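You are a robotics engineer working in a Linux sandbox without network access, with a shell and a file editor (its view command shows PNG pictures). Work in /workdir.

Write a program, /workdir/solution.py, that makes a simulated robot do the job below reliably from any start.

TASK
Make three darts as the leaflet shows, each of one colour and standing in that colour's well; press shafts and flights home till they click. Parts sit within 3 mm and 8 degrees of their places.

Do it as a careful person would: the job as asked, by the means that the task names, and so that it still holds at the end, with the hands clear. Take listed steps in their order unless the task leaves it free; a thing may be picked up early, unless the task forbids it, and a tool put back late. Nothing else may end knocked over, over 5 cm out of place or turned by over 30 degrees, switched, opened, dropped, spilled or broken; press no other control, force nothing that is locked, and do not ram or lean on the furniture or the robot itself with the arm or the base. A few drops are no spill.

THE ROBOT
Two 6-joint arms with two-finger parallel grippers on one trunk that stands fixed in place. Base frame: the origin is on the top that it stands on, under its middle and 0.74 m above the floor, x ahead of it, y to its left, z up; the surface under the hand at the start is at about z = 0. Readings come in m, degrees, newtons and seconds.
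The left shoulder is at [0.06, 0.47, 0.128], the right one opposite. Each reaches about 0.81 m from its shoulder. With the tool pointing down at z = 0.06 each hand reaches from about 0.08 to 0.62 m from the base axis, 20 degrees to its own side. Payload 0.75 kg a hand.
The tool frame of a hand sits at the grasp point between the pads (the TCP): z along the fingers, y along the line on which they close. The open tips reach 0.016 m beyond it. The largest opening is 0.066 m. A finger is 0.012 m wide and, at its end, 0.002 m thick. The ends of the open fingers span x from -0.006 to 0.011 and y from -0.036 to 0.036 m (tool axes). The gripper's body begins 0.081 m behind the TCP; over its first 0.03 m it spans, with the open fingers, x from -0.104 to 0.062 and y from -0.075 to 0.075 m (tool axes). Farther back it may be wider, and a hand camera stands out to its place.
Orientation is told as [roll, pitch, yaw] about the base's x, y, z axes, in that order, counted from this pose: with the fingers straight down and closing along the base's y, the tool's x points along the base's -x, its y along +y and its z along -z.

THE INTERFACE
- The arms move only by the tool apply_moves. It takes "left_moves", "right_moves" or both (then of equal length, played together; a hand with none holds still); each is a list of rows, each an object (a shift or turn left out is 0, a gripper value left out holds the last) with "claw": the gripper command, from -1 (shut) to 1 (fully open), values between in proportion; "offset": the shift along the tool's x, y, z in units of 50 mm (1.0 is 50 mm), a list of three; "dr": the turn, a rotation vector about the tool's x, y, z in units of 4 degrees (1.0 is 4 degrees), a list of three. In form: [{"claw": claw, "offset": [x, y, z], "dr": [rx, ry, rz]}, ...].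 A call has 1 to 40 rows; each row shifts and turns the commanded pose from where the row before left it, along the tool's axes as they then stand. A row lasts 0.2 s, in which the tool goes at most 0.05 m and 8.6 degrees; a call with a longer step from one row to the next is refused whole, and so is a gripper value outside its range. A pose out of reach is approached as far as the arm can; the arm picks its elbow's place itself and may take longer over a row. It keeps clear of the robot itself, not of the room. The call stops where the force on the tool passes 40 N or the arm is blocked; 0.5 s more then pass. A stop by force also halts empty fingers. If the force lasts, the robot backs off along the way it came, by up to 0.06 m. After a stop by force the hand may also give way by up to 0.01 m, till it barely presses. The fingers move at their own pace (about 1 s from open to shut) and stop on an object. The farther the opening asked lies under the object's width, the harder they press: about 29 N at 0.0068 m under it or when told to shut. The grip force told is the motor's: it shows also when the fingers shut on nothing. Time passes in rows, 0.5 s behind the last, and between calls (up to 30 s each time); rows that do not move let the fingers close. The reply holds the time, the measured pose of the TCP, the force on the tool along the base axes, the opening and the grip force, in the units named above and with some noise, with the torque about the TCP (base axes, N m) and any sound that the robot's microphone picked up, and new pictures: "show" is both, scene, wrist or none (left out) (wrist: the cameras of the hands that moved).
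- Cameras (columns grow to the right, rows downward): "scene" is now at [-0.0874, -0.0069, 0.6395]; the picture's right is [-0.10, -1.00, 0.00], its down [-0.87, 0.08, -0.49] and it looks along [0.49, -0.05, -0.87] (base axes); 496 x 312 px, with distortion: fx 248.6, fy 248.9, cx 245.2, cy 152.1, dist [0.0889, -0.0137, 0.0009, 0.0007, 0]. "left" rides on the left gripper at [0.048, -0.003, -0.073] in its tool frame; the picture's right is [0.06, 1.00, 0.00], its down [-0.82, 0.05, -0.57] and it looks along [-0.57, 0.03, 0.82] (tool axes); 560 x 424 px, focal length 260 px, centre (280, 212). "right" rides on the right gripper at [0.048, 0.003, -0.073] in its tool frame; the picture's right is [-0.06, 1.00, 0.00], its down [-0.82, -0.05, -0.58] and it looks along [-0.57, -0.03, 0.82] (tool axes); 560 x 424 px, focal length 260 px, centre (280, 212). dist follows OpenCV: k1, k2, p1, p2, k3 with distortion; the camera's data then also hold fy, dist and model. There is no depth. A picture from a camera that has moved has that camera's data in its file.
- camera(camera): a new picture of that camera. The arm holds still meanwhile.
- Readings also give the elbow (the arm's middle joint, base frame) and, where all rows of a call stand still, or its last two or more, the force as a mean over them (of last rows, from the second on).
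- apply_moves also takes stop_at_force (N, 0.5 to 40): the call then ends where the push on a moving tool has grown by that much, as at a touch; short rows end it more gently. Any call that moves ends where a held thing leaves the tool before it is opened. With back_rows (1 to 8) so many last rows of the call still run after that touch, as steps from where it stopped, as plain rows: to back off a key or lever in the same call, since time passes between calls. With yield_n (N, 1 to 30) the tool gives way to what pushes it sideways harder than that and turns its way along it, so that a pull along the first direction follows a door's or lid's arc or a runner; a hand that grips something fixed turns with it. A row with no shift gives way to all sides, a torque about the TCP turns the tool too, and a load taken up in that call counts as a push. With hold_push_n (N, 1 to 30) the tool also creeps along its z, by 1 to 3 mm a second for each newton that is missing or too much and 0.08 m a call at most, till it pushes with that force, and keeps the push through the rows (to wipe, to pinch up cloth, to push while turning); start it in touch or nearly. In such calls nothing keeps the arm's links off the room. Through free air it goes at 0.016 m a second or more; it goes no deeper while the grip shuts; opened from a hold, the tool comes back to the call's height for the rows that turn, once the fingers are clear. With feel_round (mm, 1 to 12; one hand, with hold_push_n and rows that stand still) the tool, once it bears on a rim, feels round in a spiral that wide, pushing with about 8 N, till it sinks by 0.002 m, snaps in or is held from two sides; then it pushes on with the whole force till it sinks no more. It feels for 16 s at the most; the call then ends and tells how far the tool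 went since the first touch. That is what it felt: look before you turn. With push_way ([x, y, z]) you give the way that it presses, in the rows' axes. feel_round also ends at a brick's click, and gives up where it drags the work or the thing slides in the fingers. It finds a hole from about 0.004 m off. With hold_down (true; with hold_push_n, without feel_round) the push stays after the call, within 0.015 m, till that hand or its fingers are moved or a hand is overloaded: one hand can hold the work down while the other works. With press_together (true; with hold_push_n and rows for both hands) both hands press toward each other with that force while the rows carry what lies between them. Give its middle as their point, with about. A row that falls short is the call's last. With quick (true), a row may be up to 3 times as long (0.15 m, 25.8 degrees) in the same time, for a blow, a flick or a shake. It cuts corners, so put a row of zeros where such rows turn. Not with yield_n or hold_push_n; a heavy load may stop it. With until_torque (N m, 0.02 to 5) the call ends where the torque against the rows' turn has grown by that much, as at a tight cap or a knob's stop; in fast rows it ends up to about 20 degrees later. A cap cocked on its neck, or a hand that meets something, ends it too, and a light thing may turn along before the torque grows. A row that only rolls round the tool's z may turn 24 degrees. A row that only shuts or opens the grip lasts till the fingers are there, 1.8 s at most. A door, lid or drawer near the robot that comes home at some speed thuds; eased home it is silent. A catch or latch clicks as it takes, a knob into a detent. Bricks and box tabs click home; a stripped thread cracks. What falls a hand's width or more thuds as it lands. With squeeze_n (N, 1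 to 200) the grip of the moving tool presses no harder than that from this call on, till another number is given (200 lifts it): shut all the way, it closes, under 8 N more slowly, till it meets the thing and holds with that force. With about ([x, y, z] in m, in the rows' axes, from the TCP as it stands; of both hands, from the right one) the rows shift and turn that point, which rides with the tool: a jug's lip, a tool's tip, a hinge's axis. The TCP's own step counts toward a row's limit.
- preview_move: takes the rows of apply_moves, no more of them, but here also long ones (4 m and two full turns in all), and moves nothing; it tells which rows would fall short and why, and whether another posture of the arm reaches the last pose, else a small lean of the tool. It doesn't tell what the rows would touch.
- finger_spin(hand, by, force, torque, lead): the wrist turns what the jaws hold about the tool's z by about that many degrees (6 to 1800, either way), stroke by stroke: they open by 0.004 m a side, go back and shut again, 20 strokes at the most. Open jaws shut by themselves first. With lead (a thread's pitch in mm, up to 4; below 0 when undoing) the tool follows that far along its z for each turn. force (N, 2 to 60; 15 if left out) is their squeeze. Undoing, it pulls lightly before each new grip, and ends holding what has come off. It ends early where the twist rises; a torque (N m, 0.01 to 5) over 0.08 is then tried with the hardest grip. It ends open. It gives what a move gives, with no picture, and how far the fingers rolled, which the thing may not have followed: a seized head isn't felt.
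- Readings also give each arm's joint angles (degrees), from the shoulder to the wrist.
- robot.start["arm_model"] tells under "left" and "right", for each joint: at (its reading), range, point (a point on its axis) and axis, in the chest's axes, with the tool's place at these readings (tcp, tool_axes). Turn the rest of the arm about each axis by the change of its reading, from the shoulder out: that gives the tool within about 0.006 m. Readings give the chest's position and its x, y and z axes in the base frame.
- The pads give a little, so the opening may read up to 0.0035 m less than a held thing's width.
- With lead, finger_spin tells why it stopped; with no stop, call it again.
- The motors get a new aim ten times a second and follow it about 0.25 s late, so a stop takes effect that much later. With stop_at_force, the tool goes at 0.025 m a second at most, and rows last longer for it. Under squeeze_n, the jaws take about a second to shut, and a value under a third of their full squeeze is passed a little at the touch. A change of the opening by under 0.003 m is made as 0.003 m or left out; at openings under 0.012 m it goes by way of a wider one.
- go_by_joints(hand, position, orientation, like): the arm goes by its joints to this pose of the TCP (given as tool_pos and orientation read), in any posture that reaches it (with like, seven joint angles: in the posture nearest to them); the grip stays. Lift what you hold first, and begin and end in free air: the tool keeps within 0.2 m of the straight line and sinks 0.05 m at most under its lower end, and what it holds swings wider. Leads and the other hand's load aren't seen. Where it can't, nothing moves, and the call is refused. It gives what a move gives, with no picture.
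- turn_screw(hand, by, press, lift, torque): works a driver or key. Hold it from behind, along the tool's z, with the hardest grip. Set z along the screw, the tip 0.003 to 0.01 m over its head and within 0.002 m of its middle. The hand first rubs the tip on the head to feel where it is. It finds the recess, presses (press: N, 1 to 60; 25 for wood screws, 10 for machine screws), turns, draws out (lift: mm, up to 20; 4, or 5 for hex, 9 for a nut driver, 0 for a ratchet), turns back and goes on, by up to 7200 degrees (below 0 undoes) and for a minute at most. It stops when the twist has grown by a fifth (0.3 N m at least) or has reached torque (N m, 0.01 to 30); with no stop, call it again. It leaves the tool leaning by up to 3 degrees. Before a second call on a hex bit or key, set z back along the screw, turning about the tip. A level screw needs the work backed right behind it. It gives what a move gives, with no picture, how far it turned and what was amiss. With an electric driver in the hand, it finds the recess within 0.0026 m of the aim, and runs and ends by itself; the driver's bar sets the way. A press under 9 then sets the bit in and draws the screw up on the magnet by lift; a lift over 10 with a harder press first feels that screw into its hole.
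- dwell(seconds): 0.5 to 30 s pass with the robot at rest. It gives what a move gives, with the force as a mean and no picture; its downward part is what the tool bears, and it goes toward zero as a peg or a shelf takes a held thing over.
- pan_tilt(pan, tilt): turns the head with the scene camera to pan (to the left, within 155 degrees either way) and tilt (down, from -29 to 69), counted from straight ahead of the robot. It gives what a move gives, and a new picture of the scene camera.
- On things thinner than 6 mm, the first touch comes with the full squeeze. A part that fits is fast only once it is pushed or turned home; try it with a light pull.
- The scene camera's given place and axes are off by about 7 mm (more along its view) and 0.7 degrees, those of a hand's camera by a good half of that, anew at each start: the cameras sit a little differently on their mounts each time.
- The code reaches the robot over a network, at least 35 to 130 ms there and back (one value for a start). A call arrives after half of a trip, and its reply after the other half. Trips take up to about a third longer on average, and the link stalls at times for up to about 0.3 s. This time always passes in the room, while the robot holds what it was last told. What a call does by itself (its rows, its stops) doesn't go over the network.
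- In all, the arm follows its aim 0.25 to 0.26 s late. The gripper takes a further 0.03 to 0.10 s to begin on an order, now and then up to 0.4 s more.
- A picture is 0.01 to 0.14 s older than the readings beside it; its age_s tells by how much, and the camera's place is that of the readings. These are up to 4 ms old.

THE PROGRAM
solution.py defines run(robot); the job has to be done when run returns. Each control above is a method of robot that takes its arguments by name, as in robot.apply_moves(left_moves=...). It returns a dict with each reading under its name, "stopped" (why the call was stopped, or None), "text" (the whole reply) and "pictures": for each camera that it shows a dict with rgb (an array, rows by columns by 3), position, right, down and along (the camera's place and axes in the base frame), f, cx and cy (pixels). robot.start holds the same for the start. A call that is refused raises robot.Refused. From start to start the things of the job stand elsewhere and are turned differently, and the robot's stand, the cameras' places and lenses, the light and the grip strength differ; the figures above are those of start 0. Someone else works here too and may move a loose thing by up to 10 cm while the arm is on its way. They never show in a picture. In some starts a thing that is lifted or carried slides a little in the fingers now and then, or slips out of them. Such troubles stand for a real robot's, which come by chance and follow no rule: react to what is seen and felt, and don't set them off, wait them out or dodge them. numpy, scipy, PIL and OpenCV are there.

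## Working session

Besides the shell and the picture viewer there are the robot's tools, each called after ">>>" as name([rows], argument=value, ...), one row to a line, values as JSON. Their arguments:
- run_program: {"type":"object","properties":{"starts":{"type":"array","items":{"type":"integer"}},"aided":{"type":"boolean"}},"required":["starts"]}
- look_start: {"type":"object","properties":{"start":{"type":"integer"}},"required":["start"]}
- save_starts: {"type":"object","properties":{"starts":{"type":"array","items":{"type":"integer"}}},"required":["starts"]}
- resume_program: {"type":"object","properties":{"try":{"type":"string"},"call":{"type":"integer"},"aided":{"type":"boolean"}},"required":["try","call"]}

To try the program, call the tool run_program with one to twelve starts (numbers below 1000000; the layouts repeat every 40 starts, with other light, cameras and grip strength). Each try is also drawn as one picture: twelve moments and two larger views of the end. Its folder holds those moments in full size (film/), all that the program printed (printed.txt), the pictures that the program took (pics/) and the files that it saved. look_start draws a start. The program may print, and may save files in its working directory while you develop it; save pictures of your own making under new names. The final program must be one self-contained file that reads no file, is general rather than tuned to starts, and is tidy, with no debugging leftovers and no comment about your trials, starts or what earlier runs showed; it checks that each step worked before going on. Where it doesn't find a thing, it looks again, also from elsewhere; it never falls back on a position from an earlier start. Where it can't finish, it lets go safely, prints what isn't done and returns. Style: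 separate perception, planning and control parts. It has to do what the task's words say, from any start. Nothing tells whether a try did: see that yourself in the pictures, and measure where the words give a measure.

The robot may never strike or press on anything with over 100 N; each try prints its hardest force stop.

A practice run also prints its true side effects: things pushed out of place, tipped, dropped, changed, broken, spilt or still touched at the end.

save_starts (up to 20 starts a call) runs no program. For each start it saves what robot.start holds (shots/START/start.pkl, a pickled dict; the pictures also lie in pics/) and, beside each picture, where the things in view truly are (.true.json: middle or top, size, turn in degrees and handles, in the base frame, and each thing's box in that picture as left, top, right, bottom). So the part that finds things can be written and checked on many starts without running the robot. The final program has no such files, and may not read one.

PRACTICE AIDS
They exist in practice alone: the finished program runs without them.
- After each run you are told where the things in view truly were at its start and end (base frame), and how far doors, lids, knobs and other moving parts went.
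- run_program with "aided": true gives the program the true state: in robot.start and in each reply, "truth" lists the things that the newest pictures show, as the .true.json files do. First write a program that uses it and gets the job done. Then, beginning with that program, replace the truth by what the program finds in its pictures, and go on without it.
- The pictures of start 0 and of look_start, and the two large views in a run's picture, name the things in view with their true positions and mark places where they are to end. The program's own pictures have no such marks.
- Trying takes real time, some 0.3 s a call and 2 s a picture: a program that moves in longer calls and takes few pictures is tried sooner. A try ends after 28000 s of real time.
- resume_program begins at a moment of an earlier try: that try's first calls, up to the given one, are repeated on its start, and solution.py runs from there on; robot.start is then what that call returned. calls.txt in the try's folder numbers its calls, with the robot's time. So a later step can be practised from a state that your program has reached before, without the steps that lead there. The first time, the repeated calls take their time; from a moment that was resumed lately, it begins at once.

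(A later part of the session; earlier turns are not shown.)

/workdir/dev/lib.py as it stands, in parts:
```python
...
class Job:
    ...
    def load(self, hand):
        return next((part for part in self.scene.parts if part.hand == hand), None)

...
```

>>> resume_program(try="016_start7", call=70, aided=true)

```text
start 7: the program ran to its end; ended at 189 s after 125 calls; force stops 0; side effects: dt tip green is still touched; picture: runs/017_start7/film.png
truly, at the start (base frame, m): dart stand middle [0.299, -0.002, 0.016], turned -82.0 degrees; red dart nose middle [0.211, 0.289, 0.023], turned 94.0 degrees; brass collar middle [0.412, 0.097, 0.006], turned -40.0 degrees; blue dart nose middle [0.383, 0.361, 0.023], turned 157.0 degrees; green dart nose middle [0.199, 0.013, 0.014], turned 62.0 degrees; brass collar middle [0.272, -0.396, 0.007], turned 4.0 degrees; red dart shaft middle [0.379, 0.195, 0.071], turned -91.0 degrees; red dart flight middle [0.208, -0.278, 0.023], turned -28.0 degrees; blue dart shaft middle [0.381, 0.324, 0.071], turned -91.0 degrees; blue dart flight middle [0.419, -0.145, 0.014], turned 46.0 degrees; green dart shaft middle [0.38, 0.259, 0.071], turned -91.0 degrees; green dart flight middle [0.354, -0.325, 0.023], turned -76.0 degrees; shaft board middle [0.32, 0.261, 0.017], turned -91.0 degrees; flight board middle [0.312, -0.271, 0.011], turned -91.0 degrees; dart leaflet middle [0.562, -0.009, 0.133], turned -91.0 degrees
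truly, at the end (base frame, m): dart stand middle [0.299, -0.002, 0.016], turned -82.0 degrees; red dart nose middle [0.211, 0.289, 0.023], turned 94.0 degrees; brass collar middle [0.412, 0.097, 0.006], turned -40.0 degrees; blue dart nose middle [0.383, 0.361, 0.023], turned 157.0 degrees; green dart nose middle [0.312, -0.076, 0.068], turned -6.0 degrees; red dart shaft middle [0.379, 0.195, 0.071], turned -91.0 degrees; red dart flight middle [0.208, -0.278, 0.023], turned -28.0 degrees; blue dart shaft middle [0.381, 0.324, 0.071], turned -91.0 degrees; blue dart flight middle [0.419, -0.145, 0.014], turned 46.0 degrees; green dart shaft middle [0.38, 0.259, 0.071], turned -91.0 degrees; green dart flight middle [0.354, -0.325, 0.023], turned -76.0 degrees; dart leaflet middle [0.562, -0.009, 0.133], turned -91.0 degrees; flight board middle [0.312, -0.271, 0.011], turned -91.0 degrees; shaft board middle [0.32, 0.261, 0.017], turned -91.0 degrees
```

```bash
cd /workdir && ls src dev tmp | head -80 && wc -l src/*.py && cat tmp/exp1.py
```

```text
dev:
base0.py
build.sh
cal0.py
cal1.py
cal2.py
design.py
lib.py
rect.py
replay.py
sub.py
tail.py
tcal.py
tparts.py
tplan.py
truth.py

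src:
00_head.py
10_geometry.py
20_arm.py
30_things.py
40_pictures.py
45_calibration.py
50_parts.py
60_routes.py
65_grips.py
70_rig.py
80_job.py

tmp:
a.png
b.png
cc.py
col.py
d1.txt
e.py
exp1.py
exp_prev.py
exp_survey.py
k.py
m.png
m1.png
masks.py
mont.py
o1.txt
ov.py
r1.py
show.py
t.py
tips.pkl
tips.py
tips2.py
tips3.py
up.py
why.py
   32 src/00_head.py
  157 src/10_geometry.py
  133 src/20_arm.py
  120 src/30_things.py
  176 src/40_pictures.py
  169 src/45_calibration.py
  275 src/50_parts.py
   98 src/60_routes.py
  235 src/65_grips.py
  152 src/70_rig.py
  248 src/80_job.py
 1795 total
def dbg(*a,**k): pass
def run(robot):
    import pickle
    rig=Rig(robot); h='right'; out=[]
    rig.asked[h]=0
    q0=rig.joints[h].copy(); c0=q0.copy()
    def go(dc,tag):
        rig._send(h,[rig.command[h]+dc]); out.append((tag,(rig.command[h]-c0)/DEG,(rig.joints[h]-q0)/DEG,rig.reply[h+'_joint angles'],rig.reply[h+'_contact_force']))
    for i in range(5): go(np.zeros(6),'zero')
    for j in (4,3,2,0,5):
        for s in [1]*12+[-1]*12:
            go(np.eye(6)[j]*s*0.08*DEG,'j%d'%j)
    pickle.dump(out,open('out.pkl','wb'))
```

```bash
cd /workdir && python -c "
import pickle, numpy as np
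np.set_printoptions(precision=2, suppress=True, linewidth=200)
o=pickle.load(open('runs/017_start7/out.pkl','rb'))
for r in o:
    print(r[0], np.array(r[1]), np.array(r[2]))
"
```

```text
zero [0. 0. 0. 0. 0. 0.] [-0.01 -0.08  0.13  0.02 -0.15 -0.02]
zero [0. 0. 0. 0. 0. 0.] [-0.01 -0.09  0.12  0.02 -0.13 -0.02]
zero [0. 0. 0. 0. 0. 0.] [-0.02 -0.11  0.14  0.02 -0.13 -0.03]
zero [0. 0. 0. 0. 0. 0.] [-0.02 -0.11  0.13  0.02 -0.11 -0.03]
zero [0. 0. 0. 0. 0. 0.] [-0.02 -0.12  0.12  0.02 -0.1  -0.03]
j4 [0.   0.   0.   0.   0.08 0.  ] [ 0.01 -0.17  0.19 -0.07 -0.23  0.04]
j4 [0.   0.   0.   0.   0.16 0.  ] [ 0.01 -0.19  0.21 -0.07 -0.24  0.03]
j4 [0.   0.   0.   0.   0.24 0.  ] [-0.01 -0.19  0.21  0.14 -0.2  -0.06]
j4 [0.   0.   0.   0.   0.32 0.  ] [-0.01 -0.19  0.21  0.14 -0.2  -0.06]
j4 [0.  0.  0.  0.  0.4 0. ] [-0.09 -0.2   0.23  0.14 -0.21 -0.14]
j4 [0.   0.   0.   0.   0.48 0.  ] [-0.09 -0.23  0.26  0.14 -0.21 -0.14]
j4 [0.   0.   0.   0.   0.56 0.  ] [-0.1  -0.24  0.29  0.15  0.38 -0.15]
j4 [0.   0.   0.   0.   0.64 0.  ] [-0.1  -0.25  0.28  0.15  0.39 -0.15]
j4 [0.   0.   0.   0.   0.72 0.  ] [-0.1  -0.26  0.26  0.15  0.43 -0.15]
j4 [0.  0.  0.  0.  0.8 0. ] [-0.1  -0.27  0.25  0.15  0.44 -0.15]
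j4 [0.   0.   0.   0.   0.88 0.  ] [-0.11 -0.28  0.28  0.15  0.43 -0.16]
j4 [0.   0.   0.   0.   0.96 0.  ] [-0.1  -0.3   0.28  0.15  0.44 -0.15]
j4 [0.   0.   0.   0.   0.88 0.  ] [-0.11 -0.32  0.31  0.15  0.43 -0.16]
j4 [0.  0.  0.  0.  0.8 0. ] [-0.11 -0.35  0.39  0.15  0.39 -0.16]
j4 [0.   0.   0.   0.   0.72 0.  ] [-0.11 -0.36  0.38  0.15  0.41 -0.16]
j4 [0.   0.   0.   0.   0.64 0.  ] [-0.1  -0.36  0.32  0.15  0.47 -0.15]
j4 [0.   0.   0.   0.   0.56 0.  ] [-0.1  -0.37  0.31  0.15  0.48 -0.15]
j4 [0.   0.   0.   0.   0.48 0.  ] [-0.1  -0.37  0.3   0.15  0.5  -0.15]
j4 [0.  0.  0.  0.  0.4 0. ] [-0.09 -0.39  0.3   0.04  0.49 -0.1 ]
j4 [0.   0.   0.   0.   0.32 0.  ] [-0.09 -0.39  0.29  0.04  0.51 -0.1 ]
j4 [0.   0.   0.   0.   0.24 0.  ] [-0.11 -0.35  0.27  0.11  0.1  -0.15]
j4 [0.   0.   0.   0.   0.16 0.  ] [-0.12 -0.39  0.32  0.13 -0.01 -0.16]
j4 [0.   0.   0.   0.   0.08 0.  ] [-0.12 -0.39  0.32  0.13 -0.01 -0.16]
j4 [0. 0. 0. 0. 0. 0.] [-0.12 -0.4   0.31  0.13  0.   -0.16]
j3 [0.   0.   0.   0.08 0.   0.  ] [-0.12 -0.41  0.3   0.13  0.02 -0.16]
j3 [0.   0.   0.   0.16 0.   0.  ] [-0.13 -0.45  0.36  0.14 -0.09 -0.18]
j3 [0.   0.   0.   0.24 0.   0.  ] [-0.13 -0.44  0.32  0.14 -0.06 -0.17]
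j3 [0.   0.   0.   0.32 0.   0.  ] [-0.1  -0.46  0.31  0.14 -0.03 -0.04]
j3 [0.  0.  0.  0.4 0.  0. ] [-0.1  -0.46  0.31  0.14 -0.03 -0.04]
j3 [0.   0.   0.   0.48 0.   0.  ] [-0.09 -0.48  0.32  0.14 -0.02 -0.03]
j3 [0.   0.   0.   0.56 0.   0.  ] [-0.06 -0.46  0.29  0.23  0.    0.36]
j3 [0.   0.   0.   0.64 0.   0.  ] [-0.06 -0.45  0.25  0.23  0.03  0.47]
j3 [0.   0.   0.   0.72 0.   0.  ] [-0.06 -0.52  0.35  0.24 -0.1   0.46]
j3 [0.  0.  0.  0.8 0.  0. ] [-0.09 -0.47  0.5   0.71 -0.53  0.37]
j3 [0.   0.   0.   0.88 0.   0.  ] [-0.09 -0.49  0.54  0.71 -0.55  0.37]
j3 [0.   0.   0.   0.96 0.   0.  ] [-0.08 -0.5   0.55  0.71 -0.55  0.39]
j3 [0.   0.   0.   0.88 0.   0.  ] [-0.08 -0.51  0.54  0.71 -0.54  0.39]
j3 [0.  0.  0.  0.8 0.  0. ] [-0.08 -0.6   0.69  0.73 -0.69  0.38]
j3 [0.   0.   0.   0.72 0.   0.  ] [-0.08 -0.6   0.69  0.73 -0.69  0.38]
j3 [0.   0.   0.   0.64 0.   0.  ] [-0.07 -0.61  0.71  0.73 -0.7   0.39]
j3 [0.   0.   0.   0.56 0.   0.  ] [-0.02 -0.61  0.64  0.5  -0.57  0.41]
j3 [0.   0.   0.   0.48 0.   0.  ] [ 0.03 -0.64  0.67  0.4  -0.58  0.4 ]
j3 [0.  0.  0.  0.4 0.  0. ] [ 0.04 -0.6   0.59  0.38 -0.44  0.31]
j3 [0.   0.   0.   0.32 0.   0.  ] [ 0.03 -0.6   0.57  0.39 -0.41  0.3 ]
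j3 [0.   0.   0.   0.24 0.   0.  ] [ 0.03 -0.64  0.59  0.39 -0.4   0.2 ]
j3 [0.   0.   0.   0.16 0.   0.  ] [ 0.02 -0.66  0.65  0.39 -0.43  0.19]
j3 [0.   0.   0.   0.08 0.   0.  ] [ 0.03 -0.66  0.6   0.39 -0.39  0.2 ]
j3 [0. 0. 0. 0. 0. 0.] [ 0.02 -0.64  0.55  0.39 -0.36  0.19]
j2 [0.   0.   0.08 0.   0.   0.  ] [ 0.01 -0.65  0.55  0.39 -0.35  0.18]
j2 [0.   0.   0.16 0.   0.   0.  ] [-0.   -0.67  0.54  0.08 -0.36  0.17]
j2 [0.   0.   0.24 0.   0.   0.  ] [-0.   -0.67  0.54  0.08 -0.36  0.17]
j2 [0.   0.   0.32 0.   0.   0.  ] [-0.01 -0.69  0.57  0.08 -0.37  0.16]
j2 [0.  0.  0.4 0.  0.  0. ] [-0.01 -0.69  0.57  0.08 -0.37  0.16]
j2 [0.   0.   0.48 0.   0.   0.  ] [-0.01 -0.69  0.57  0.08 -0.37  0.16]
j2 [0.   0.   0.56 0.   0.   0.  ] [-0.01 -0.66  0.59  0.06 -0.32  0.16]
j2 [0.   0.   0.64 0.   0.   0.  ] [-0.   -0.71  0.76  0.06 -0.45  0.18]
j2 [0.   0.   0.72 0.   0.   0.  ] [-0.01 -0.68  0.74  0.01 -0.16  0.08]
j2 [0.  0.  0.8 0.  0.  0. ] [-0.   -0.68  0.77  0.01 -0.19  0.09]
j2 [0.   0.   0.88 0.   0.   0.  ] [-0.01 -0.69  0.79  0.01 -0.2   0.09]
j2 [0.   0.   0.96 0.   0.   0.  ] [-0.01 -0.68  1.07 -0.   -0.39  0.09]
j2 [0.   0.   0.88 0.   0.   0.  ] [-0.02 -0.69  1.11 -0.   -0.42  0.09]
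j2 [0.  0.  0.8 0.  0.  0. ] [-0.   -0.68  1.08 -0.02 -0.29  0.11]
j2 [0.   0.   0.72 0.   0.   0.  ] [-0.   -0.69  1.07 -0.02 -0.28  0.11]
j2 [0.   0.   0.64 0.   0.   0.  ] [ 0.01 -0.67  1.04 -0.05 -0.08  0.13]
j2 [0.   0.   0.56 0.   0.   0.  ] [ 0.01 -0.67  1.03 -0.05 -0.07  0.13]
j2 [0.   0.   0.48 0.   0.   0.  ] [ 0.01 -0.65  0.95 -0.05 -0.01  0.13]
j2 [0.  0.  0.4 0.  0.  0. ] [ 0.01 -0.68  0.99 -0.14 -0.13  0.26]
j2 [0.   0.   0.32 0.   0.   0.  ] [ 0.01 -0.69  0.94 -0.14 -0.07  0.26]
j2 [0.   0.   0.24 0.   0.   0.  ] [ 0.   -0.73  0.99 -0.13 -0.18  0.25]
j2 [0.   0.   0.16 0.   0.   0.  ] [ 0.   -0.72  0.93 -0.13 -0.13  0.24]
j2 [0.   0.   0.08 0.   0.   0.  ] [ 0.   -0.69  0.85 -0.13 -0.07  0.25]
j2 [0. 0. 0. 0. 0. 0.] [ 0.02 -0.68  0.73 -0.17 -0.38  0.28]
j0 [0.08 0.   0.   0.   0.   0.  ] [ 0.01 -0.72  0.79 -0.15 -0.49  0.26]
j0 [0.16 0.   0.   0.   0.   0.  ] [ 0.02 -0.71  0.75 -0.15 -0.46  0.27]
j0 [0.24 0.   0.   0.   0.   0.  ] [ 0.03 -0.69  0.71  0.07 -0.41 -0.09]
j0 [0.32 0.   0.   0.   0.   0.  ] [ 0.05 -0.67  0.64  0.07 -0.36 -0.08]
j0 [0.4 0.  0.  0.  0.  0. ] [ 0.13 -0.74  0.73  0.08 -0.48  0.  ]
j0 [0.48 0.   0.   0.   0.   0.  ] [ 0.14 -0.73  0.68  0.08 -0.44  0.01]
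j0 [0.56 0.   0.   0.   0.   0.  ] [ 0.2  -0.76  0.7   0.08 -0.44 -0.03]
j0 [0.64 0.   0.   0.   0.   0.  ] [ 0.27 -0.78  0.68  0.08 -0.39 -0.06]
j0 [0.72 0.   0.   0.   0.   0.  ] [ 0.35 -0.78  0.65  0.08 -0.37  0.02]
j0 [0.8 0.  0.  0.  0.  0. ] [ 0.44 -0.69  0.55  0.08 -0.36  0.11]
j0 [0.88 0.   0.   0.   0.   0.  ] [ 0.56 -0.78  0.41  0.05  0.07  0.04]
j0 [0.96 0.   0.   0.   0.   0.  ] [ 0.57 -0.76  0.34  0.05  0.13  0.06]
j0 [0.88 0.   0.   0.   0.   0.  ] [ 0.58 -0.75  0.3   0.05  0.15  0.06]
j0 [0.8 0.  0.  0.  0.  0. ] [ 0.56 -0.76  0.33  0.08 -0.07 -0.07]
j0 [0.72 0.   0.   0.   0.   0.  ] [ 0.56 -0.68  0.26  0.01 -0.29 -0.04]
j0 [0.64 0.   0.   0.   0.   0.  ] [ 0.56 -0.7   0.29  0.01 -0.3  -0.05]
j0 [0.56 0.   0.   0.   0.   0.  ] [ 0.56 -0.68  0.26  0.01 -0.29 -0.04]
j0 [0.48 0.   0.   0.   0.   0.  ] [ 0.57 -0.7   0.31  0.01 -0.32 -0.04]
j0 [0.4 0.  0.  0.  0.  0. ] [ 0.52 -0.69  0.3   0.   -0.31  0.11]
j0 [0.32 0.   0.   0.   0.   0.  ] [ 0.39 -0.72  0.31  0.01 -0.3   0.09]
j0 [0.24 0.   0.   0.   0.   0.  ] [ 0.39 -0.72  0.31  0.01 -0.3   0.09]
j0 [0.16 0.   0.   0.   0.   0.  ] [ 0.31 -0.74  0.34 -0.01 -0.2   0.11]
j0 [0.08 0.   0.   0.   0.   0.  ] [ 0.22 -0.78  0.36 -0.01 -0.19  0.12]
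j0 [-0.  0.  0.  0.  0.  0.] [ 0.1  -0.75  0.34 -0.01 -0.2   0.  ]
j5 [-0.    0.    0.    0.    0.    0.08] [ 0.1  -0.75  0.33 -0.01 -0.19  0.  ]
j5 [-0.    0.    0.    0.    0.    0.16] [ 0.1  -0.74  0.31 -0.02 -0.18  0.3 ]
j5 [-0.    0.    0.    0.    0.    0.24] [ 0.1  -0.74  0.31 -0.02 -0.18  0.3 ]
j5 [-0.    0.    0.    0.    0.    0.32] [ 0.05 -0.76  0.34 -0.02 -0.19  0.35]
j5 [-0.   0.   0.   0.   0.   0.4] [ 0.05 -0.76  0.34 -0.02 -0.19  0.35]
j5 [-0.    0.    0.    0.    0.    0.48] [ 0.05 -0.76  0.33 -0.02 -0.17  0.35]
j5 [-0.    0.    0.    0.    0.    0.56] [ 0.04 -0.78  0.35 -0.02 -0.18  0.34]
j5 [-0.    0.    0.    0.    0.    0.64] [ 0.03 -0.77  0.34 -0.03 -0.17  0.74]
j5 [-0.    0.    0.    0.    0.    0.72] [ 0.04 -0.75  0.31 -0.03 -0.16  0.75]
j5 [-0.   0.   0.   0.   0.   0.8] [ 0.04 -0.75  0.31 -0.03 -0.16  0.75]
j5 [-0.    0.    0.    0.    0.    0.88] [ 0.04 -0.76  0.3  -0.03 -0.15  0.75]
j5 [-0.    0.    0.    0.    0.    0.96] [ 0.05 -0.76  0.3  -0.05 -0.15  1.06]
j5 [-0.    0.    0.    0.    0.    0.88] [ 0.05 -0.76  0.29 -0.05 -0.13  1.06]
j5 [-0.   0.   0.   0.   0.   0.8] [ 0.04 -0.75  0.24 -0.05 -0.1   1.05]
j5 [-0.    0.    0.    0.    0.    0.72] [ 0.04 -0.75  0.24 -0.05 -0.1   1.05]
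j5 [-0.    0.    0.    0.    0.    0.64] [ 0.05 -0.77  0.28 -0.05 -0.11  1.06]
j5 [-0.    0.    0.    0.    0.    0.56] [ 0.05 -0.76  0.29 -0.05 -0.13  1.06]
j5 [-0.    0.    0.    0.    0.    0.48] [ 0.04 -0.77  0.29 -0.03 -0.13  0.54]
j5 [-0.   0.   0.   0.   0.   0.4] [ 0.03 -0.78  0.32 -0.03 -0.14  0.54]
j5 [-0.    0.    0.    0.    0.    0.32] [ 0.03 -0.79  0.31 -0.03 -0.13  0.54]
j5 [-0.    0.    0.    0.    0.    0.24] [ 0.03 -0.79  0.31 -0.03 -0.13  0.54]
j5 [-0.    0.    0.    0.    0.    0.16] [ 0.03 -0.79  0.31 -0.03 -0.13  0.54]
j5 [-0.    0.    0.    0.    0.    0.08] [ 0.02 -0.78  0.29 -0.03 -0.12  0.53]
j5 [-0.  0.  0.  0.  0.  0.] [ 0.02 -0.78  0.28 -0.03 -0.1   0.53]
```

```bash
cd /workdir && cat src/00_head.py src/10_geometry.py src/20_arm.py src/30_things.py
```

```text
"""Assembles three darts in their stand with a two-armed robot.

The robot first photographs the table with both hand cameras. From these
pictures it finds the furniture and the parts, and works out how far its arms
truly are from their readings. It then follows the leaflet: noses, shafts,
collars, flights. One hand carries a part while the other watches it from the
side, and every step is checked before the next begins.

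Lengths are in metres, angles in radians, poses are 4 x 4 matrices in the base
frame. A part's frame sits at its lower end with z along its axis.
"""
import copy
import functools
import itertools
from collections import Counter
from dataclasses import dataclass, field

import cv2
import numpy as np
from scipy.spatial import ConvexHull

MM = 1e-3
DEG = np.pi / 180
X, Y, Z = np.eye(3)
HANDS = ('left', 'right')
COLOURS = ('red', 'blue', 'green')


class Setback(Exception):
    """A step did not work and has to be looked at again."""


# =============================================================================
# Geometry
# =============================================================================

def shift(vector):
    pose = np.eye(4)
    pose[:3, 3] = vector
    return pose


def turn(vector):
    pose = np.eye(4)
    pose[:3, :3] = cv2.Rodrigues(np.asarray(vector, float))[0]
    return pose


def invert(pose):
    back = np.eye(4)
    back[:3, :3] = pose[:3, :3].T
    back[:3, 3] = -pose[:3, 3] @ pose[:3, :3]
    return back


def carry(pose, points):
    return np.asarray(points) @ pose[:3, :3].T + pose[:3, 3]


def unit(vectors):
    return vectors / (np.linalg.norm(vectors, axis=-1, keepdims=True) + 1e-12)


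def angle_between(a, b):
    return np.arccos(np.clip(unit(a) @ unit(b), -1, 1))


def wrap(angle, period=2 * np.pi):
    return (angle + period / 2) % period - period / 2


def nudge(twist):
    """The pose made of a shift (first three values) and a rotation vector."""
    return shift(twist[:3]) @ turn(twist[3:])


def twist_of(pose):
    """The inverse of nudge, for turns under half a circle."""
    r = pose[:3, :3]
    axis = np.array([r[2, 1] - r[1, 2], r[0, 2] - r[2, 0], r[1, 0] - r[0, 1]]) / 2
    angle = np.arctan2(np.linalg.norm(axis), (np.trace(r) - 1) / 2)
    return np.r_[pose[:3, 3], unit(axis) * angle]


def twist_map(pose):
    """Converts a small twist in the axes of pose into one about the base origin."""
    axes = pose[:3, :3]
    return np.block([[axes, np.cross(pose[:3, 3], axes.T).T], [np.zeros((3, 3)), axes]])


def flat_pose(x, y, yaw):
    return shift([x, y, 0]) @ turn(Z * yaw)


def yaw_of(vector):
    return np.arctan2(vector[1], vector[0])


def box(xs, ys, zs):
    """Corners of a box whose bounds are given in millimetres."""
    return np.array(list(itertools.product(xs, ys, zs))) * MM


def circle(radius, height, sides=24):
    angles = np.arange(sides) * 2 * np.pi / sides
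    return np.c_[radius * np.cos(angles), radius * np.sin(angles), np.full(sides, height)]


def cylinder(radius, bottom, top, sides=24):
    return np.vstack([circle(radius, bottom, sides), circle(radius, top, sides)])


class Solid:
    """A union of convex pieces, each given by its corners.

    It is kept as bounding planes and as points along the edges. Each point
    knows the two planes that meet there and the length of edge it stands for.
    """

    def __init__(self, *pieces, spacing=4 * MM):
        planes, points, faces, lengths, self.starts = [], [], [], [], []
        for corners in pieces:
            hull = ConvexHull(corners)
            own, face = np.unique(hull.equations.round(6) + 0.0, axis=0, return_inverse=True)
            face = face.ravel() + len(planes)
            self.starts.append(len(planes))
            planes.extend(own)
            for i, k in zip(*np.nonzero(face[:, None] < face[hull.neighbors])):
                a, b = corners[np.delete(hull.simplices[i], k)]
                length = np.linalg.norm(b - a)
                count = int(length / spacing) + 1
                points.extend(a + np.outer(np.arange(count) + 0.5, b - a) / count)
                faces += [(face[i], face[hull.neighbors[i, k]])] * count
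                lengths += [length / count] * count
        self.planes, self.faces, self.lengths = map(np.array, (planes, faces, lengths))
        self.points = np.vstack([points, *pieces])
        self.piece_ends = len(points) + np.cumsum([0] + [len(corners) for corners in pieces])
        self.centre = (self.points.min(0) + self.points.max(0)) / 2
        self.radius = np.linalg.norm(self.points - self.centre, axis=1).max()

    def at(self, pose):
        moved = copy.copy(self)
        moved.planes = self.planes @ invert(pose)
        moved.points = carry(pose, self.points)
        moved.centre = carry(pose, self.centre)
        return moved

    def pieces(self):
        return np.split(self.points, self.piece_ends)[1:-1]

    def distance(self, points):
        """A lower bound of each point's distance, negative inside."""
        heights = self.planes[:, :3] @ points.T + self.planes[:, 3:]
        return np.maximum.reduceat(heights, self.starts).min(0)

    def gap(self, other, enough):
        """The room between two solids, reckoned up to `enough`."""
        if np.linalg.norm(self.centre - other.centre) > self.radius + other.radius + enough:
            return enough
        for a, b in ((self, other), (other, self)):
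            near = ((a.points - b.centre) ** 2).sum(1) < (b.radius + enough) ** 2
            if near.any():
                enough = min(enough, b.distance(a.points[near]).min())
        return enough

    def blocks(self, eye, points, margin=0.0, upto=1.0):
        """Which lines of sight meet the solid, followed `upto` times as far as their points."""
        rays = points - eye
        towards = self.centre - eye
        hit = towards @ towards - (unit(rays) @ towards) ** 2 < (self.radius + margin) ** 2
        if hit.any():
            slopes = self.planes[:, :3] @ rays[hit].T + 1e-12
            crossings = (margin - self.planes @ np.r_[eye, 1])[:, None] / slopes
            enter = np.maximum.reduceat(np.where(slopes < 0, crossings, 0), self.starts)
            leave = np.minimum.reduceat(np.where(slopes > 0, crossings, upto), self.starts)
            hit[hit] = (np.maximum(enter, 0) < np.minimum(leave, upto)).any(0)
        return hit

    def contour(self, eye):
        """Points where lines of sight graze the pieces, with outward normals and edge vectors."""
        facing = self.planes @ np.r_[eye, 1] > 0
        kept = np.nonzero(facing[self.faces[:, 0]] != facing[self.faces[:, 1]])[0]
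        first, second = self.planes[self.faces[kept].T, :3]
        along = unit(np.cross(first, second))
        outward = unit(np.cross(along, self.points[kept] - eye))
        outward *= np.sign((outward * (first + second)).sum(1, keepdims=True))
        return self.points[kept], outward, along * self.lengths[kept, None]


# =============================================================================
# The robot's arms
# =============================================================================

UPPER_ARM, FOREARM, HAND_LENGTH = np.hypot(0.3, 0.05955), 0.3, 0.1997
ELBOW_CRANK = np.arctan2(0.05955, 0.3)
# Usable joint ranges; the waist counts towards the robot's middle.
JOINT_LOW = np.array([-50, -60, 24, -150, 14, -166]) * DEG
JOINT_HIGH = np.array([75.5, 64, 152, 150, 119, 166]) * DEG
STIFFNESS = np.array([41, 265, 227, 11, 37, 10.0])      # N m per radian
FULL_OPENING = 66 * MM
TIP = 16.3 * MM                     # how far the fingertips reach beyond the TCP
CAMERA_PLACE = np.array([48, 0, -73]) * MM

# How far an arm may be from its readings: six joint zeros, the place of its
# foot, and the shift and turn of its camera on the mount.
ARM_ERROR_SPREAD = np.r_[np.array([1.5, 1, 1, 4, 4, 4]) * DEG, [5 * MM] * 3,
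                         np.array([2.2, 2.2, 4.5]) * MM, [0.35 * DEG] * 3]


def finger_solid(side):
    """A finger with its gripping face in the plane y = 0."""
    sections = [box((-3.5, 9), (0, 2), (16.3,)), box((-8, 12), (0, 10), (0,)),
                box((-18, 17), (0, 21), (-20,)), box((-30, 25), (0, 29), (-43,)),
                box((-20, 15), (0, 29), (-70,))]
    return Solid(np.vstack(sections) * [1, side, 1])


FINGERS = {side: finger_solid(side) for side in (-1, 1)}
# The outline of a fingertip as the hand's camera sees it.
FINGERTIP_RIM = np.array([(11.4, 10, 0), (8.9, 0, 16.5), (-1.6, 0, 16.5), (-4.5, 0, 0)]) * MM
GRIPPER_BODY = Solid(box((-30, 20), (-75, 75), (-97, -70)),        # rail
                     box((-42, 25), (-37, 37), (-225, -97)),       # motor and wrist
                     box((-125, -42), (-25, 25), (-137, -92)),     # bracket
                     spacing=8 * MM)
CAMERA_BODY = Solid(box((20, 62), (-13, 13), (-95, -70)), spacing=8 * MM)
ELBOW_BODY = Solid(box((-22, 60), (-36, 36), (200, 322)), spacing=20 * MM)
FOREARM_BODY = Solid(cylinder(0.04, -0.02, 0.32, sides=8), spacing=20 * MM)


def gripper_solids(tool, opening):
    fingers = [FINGERS[side].at(tool @ shift(Y * side * opening / 2)) for side in FINGERS]
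    return fingers + [GRIPPER_BODY.at(tool), CAMERA_BODY.at(tool)]


def tool_turn(heading, tilt, roll=0.0):
    """Fingers tilted from straight down towards a heading; unrolled, the camera is below."""
    return turn(Z * heading) @ turn(Y * (np.pi - tilt)) @ turn(Z * roll)


class Arm:
    """Kinematics of one arm, both as its motors tell them and as they truly are."""

    def __init__(self, hand):
        self.hand = hand
        self.side = 1 if hand == 'left' else -1
        self.shoulder = np.array([0.06, 0.47 * self.side, 0.128])
        self.error = np.zeros(len(ARM_ERROR_SPREAD))

    def joint_frames(self, joints):
        """The nominal frame after each joint, and the tool's."""
        frames, frame = [], shift(self.shoulder)
        reaches = (0 * Z, 0 * Z, np.array([0.05955, 0, 0.3]), 0 * Z, FOREARM * Z, 0 * Z)
        for angle, axis, reach in zip(joints, (Z, Y, Y, Z, Y, Z), reaches):
            link = turn(axis * angle)
            link[:3, 3] = reach
            frame = frame @ link
            frames.append(frame)
        return frames + [frame @ shift(Z * HAND_LENGTH)]

    def nominal_pose(self, joints):
        return self.joint_frames(joints)[-1]

    def nominal_joints(self, tool):
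        """Elbow-up joint angles for a nominal tool pose, or None out of reach."""
        wrist = tool[:3, 3] - tool[:3, 2] * HAND_LENGTH - self.shoulder
        cosine = (wrist @ wrist - UPPER_ARM ** 2 - FOREARM ** 2) / (2 * UPPER_ARM * FOREARM)
        if abs(cosine) > 1:
            return None
        bend = np.arccos(cosine)
        waist = yaw_of(wrist)
        lean = (np.arctan2(np.hypot(*wrist[:2]), wrist[2])
                - np.arctan2(FOREARM * np.sin(bend), UPPER_ARM + FOREARM * cosine))
        rest = (turn(Z * waist) @ turn(Y * (lean + bend)))[:3, :3].T @ tool[:3, :3]
        return np.array([waist, lean - ELBOW_CRANK, bend + ELBOW_CRANK, yaw_of(rest[:, 2]),
                         np.arccos(np.clip(rest[2, 2], -1, 1)),
                         np.arctan2(rest[2, 1], -rest[2, 0])])

    def pose(self, joints, error=None):
        """Where the tool truly is at these joint readings."""
        error = self.error if error is None else error
        return shift(error[6:9]) @ self.nominal_pose(joints + error[:6])

    def joints_for(self, tool):
        """The joint readings that truly give a tool pose, or None where there are none."""
        joints = self.nominal_joints(shift(-self.error[6:9]) @ tool)
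        if joints is None:
            return None
        joints -= self.error[:6]
        ranged = joints * (-self.side, 1, 1, 1, 1, 1)
        return joints if (ranged > JOINT_LOW).all() and (ranged < JOINT_HIGH).all() else None

    def camera_pose(self, joints, reported, error=None):
        """Where the hand camera truly is, given its reported pose."""
        error = self.error if error is None else error
        mount = invert(self.nominal_pose(joints)) @ reported
        return self.pose(joints, error) @ mount @ nudge(error[9:])

    def torques(self, joints, force, point):
        """The joint torques with which the arm exerts a force at a point."""
        frames = self.joint_frames(joints + self.error[:6])
        point = point - self.error[6:9]
        return np.array([frame[:3, column] @ np.cross(point - frame[:3, 3], force)
                         for frame, column in zip(frames, (2, 1, 1, 2, 1, 2))])

    def solids(self, joints, opening):
        """The two fingers, the gripper's body, its camera, the forearm and the elbow."""
        frames = self.joint_frames(joints + self.error[:6])
        foot = shift(self.error[6:9])
        return gripper_solids(foot @ frames[-1], opening) + [FOREARM_BODY.at(foot @ frames[3]),
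                                                             ELBOW_BODY.at(foot @ frames[1])]

    def read_joints(self, reply):
        """The joint readings of a reply, refined by the finer reading of the tool's pose."""
        roll, pitch, yaw = np.array(reply[self.hand + '_orientation']) * DEG
        tool = (shift(reply[self.hand + '_tool_pos']) @ turn(Z * yaw) @ turn(Y * pitch)
                @ turn(X * roll) @ turn(Y * np.pi))
        signs = np.array([-self.side, 1, 1, -self.side, 1, -self.side])
        coarse = np.delete(reply[self.hand + '_joint angles'], 2) * signs * DEG
        fine = self.nominal_joints(tool)
        return fine if fine is not None and np.abs(fine - coarse).max() < DEG else coarse


# =============================================================================
# The things of the job
# =============================================================================

STAND_TOP, BOARD_TOP, RACK_TOP = 32 * MM, 8.5 * MM, 33 * MM
WELL_FLOOR, RACK_FLOOR = 22 * MM, 11 * MM
WELL_PLACES = dict(zip(COLOURS, np.outer([75, 0, -75], Y) * MM))
RACK_HOLES = box((60,), (-65, 0, 65), (0,)) + Z * RACK_FLOOR
RING_RADIUS, RING_INNER_RADIUS = 17.7 * MM, 11.35 * MM

STAND = Solid(box((-40, 40), (-115, 115), (0, STAND_TOP / MM)))
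RING = Solid(cylinder(RING_RADIUS, STAND_TOP - 0.05 * MM, STAND_TOP, sides=36))
RING_HOLE = Solid(cylinder(RING_INNER_RADIUS, STAND_TOP - 0.05 * MM, STAND_TOP, sides=36))
BOARD_SIZE = np.array([300, 220]) * MM
BOARD = Solid(box((-150, 150), (-110, 110), (0, BOARD_TOP / MM)), spacing=6 * MM)
RACK = Solid(box((45, 75), (-90, 90), (0, RACK_TOP / MM)))
PINS = Solid(*(cylinder(2.8 * MM, 0, 21 * MM, sides=6) + place
               for place in box((48, -61), (-65, 0, 65), (0,))))
TABLE = Solid(box((-500, 900), (-900, 900), (-100, 0)), spacing=9)
# The leaflet and the room's corner, seen from midway between the two boards.
LEAFLET = Solid(np.vstack([box((149, 344), (-213, 213), (0,)),
                           box((320, 344), (-213, 213), (266,))]), spacing=8 * MM)
WALLS = Solid(box((375, 900), (-900, 900), (0, 900)), box((-900, 900), (620, 900), (0, 900)),
              spacing=9)
# The head's mast and the feet of the arms.
TRUNK = [Solid(cylinder(0.052, 0, 0.11, sides=12), cylinder(0.04, 0, 0.7, sides=8), spacing=15 * MM),
         *(Solid(cylinder(0.105, 0, 0.02, sides=12), cylinder(0.08, 0, 0.19, sides=12),
                 spacing=15 * MM).at(shift(Arm(hand).shoulder * (1, 1, 0))) for hand in HANDS)]


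class Kind:
    """The shape of a kind of part: a cylinder, maybe with fins, and with holes at its ends (0 or 1).

    The fingertips hold it no lower than `lowest_grip`.
    """

    def __init__(self, name, radius, length, lowest_grip=0.0, fins=(), holes=()):
        self.name, self.radius, self.length = name, radius, length
        self.lowest_grip, self.holes = lowest_grip, holes
        self.solid = Solid(cylinder(radius, 0, length), *fins, spacing=2 * MM)


FIN = np.array([(r, y, z) for r, z in ((5, 2), (17.3, 14), (19.6, 32), (5, 32))
                for y in (-0.6, 0.6)]) * MM
MOUTH = Solid(cylinder(3.7 * MM, -0.02 * MM, 0.02 * MM, sides=16))
WELL = Kind('well', RING_RADIUS, 0.05 * MM)     # seen by its painted ring
NOSE = Kind('nose', 8.7 * MM, 28 * MM, 13 * MM, holes=(1,))
SHAFT = Kind('shaft', 3 * MM, 120 * MM, 96 * MM)
COLLAR = Kind('collar', 7.25 * MM, 11 * MM, 1.8 * MM, holes=(0, 1))
FLIGHT = Kind('flight', 5.65 * MM, 52 * MM, 34.5 * MM,
              fins=[carry(turn(Z * k * 120 * DEG), FIN) for k in range(3)])


@dataclass(eq=False)
class Part:
    """A part and what is known of it."""
    kind: Kind
    colour: str
    pose: np.ndarray = None     # None while it is not known where it is
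    dart: str = None            # the dart it has become part of
    views: list = field(default_factory=list)       # the best pictures of it as it is now
    hand: str = None            # the hand that carries it
    held: np.ndarray = None     # its pose in that hand's tool frame

    def __str__(self):
        return f'{self.colour} {self.kind.name}'

    def solid(self):
        return self.kind.solid.at(self.pose)

    def stands(self):
        return abs(self.pose[2, 2]) > 0.8

    def point(self, share):
        """A point on the axis: 0 is the lower end and 1 the upper."""
        return carry(self.pose, Z * share * self.kind.length)


class Scene:
    """Where the furniture and the parts are."""

    def __init__(self, stand, boards):
        self.stand = stand
        self.boards = boards        # poses of the shafts' board and the flights' board
        self.parts = [Part(kind, 'brass' if kind is COLLAR else colour)
                      for kind in (NOSE, SHAFT, COLLAR, FLIGHT) for colour in COLOURS]
        left, right = (board[:3, 3] for board in boards)
        middle = flat_pose(*(left + right)[:2] / 2, yaw_of(left - right) - 90 * DEG)
        self.leaflet = LEAFLET.at(middle)
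        self.fixtures = [RACK.at(boards[0]), PINS.at(boards[1]), self.leaflet, WALLS.at(middle), *TRUNK]

    def well(self, colour):
        return Part(WELL, colour, self.stand @ shift(WELL_PLACES[colour] + Z * STAND_TOP), dart=colour)

    def missing(self):
        return [part for part in self.parts if part.pose is None and not part.hand]

    def tops(self, sunk=0.0):
        """The flat things that parts may rest on."""
        placed = zip((STAND, TABLE, BOARD, BOARD), (self.stand, np.eye(4), *self.boards))
        return [solid.at(shift(-Z * sunk) @ pose) for solid, pose in placed]

    def others(self, part=None):
        return [other for other in self.parts if other is not part and other.pose is not None]

    def things(self, part=None):
        """Everything that stands on the tops, save one part."""
        return self.fixtures + [other.solid() for other in self.others(part)]

    def floor(self, point):
        """The height of the top that lies under a point."""
        for solid, pose in zip((STAND, BOARD, BOARD), (self.stand, *self.boards)):
            if solid.distance(carry(invert(pose), [(point[0], point[1], MM)]))[0] < 0:
                return STAND_TOP if solid is STAND else BOARD_TOP
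        return 0.0

    def fitted(self, dart, kind):
        return next((part for part in self.parts if part.dart == dart and part.kind is kind), None)
```

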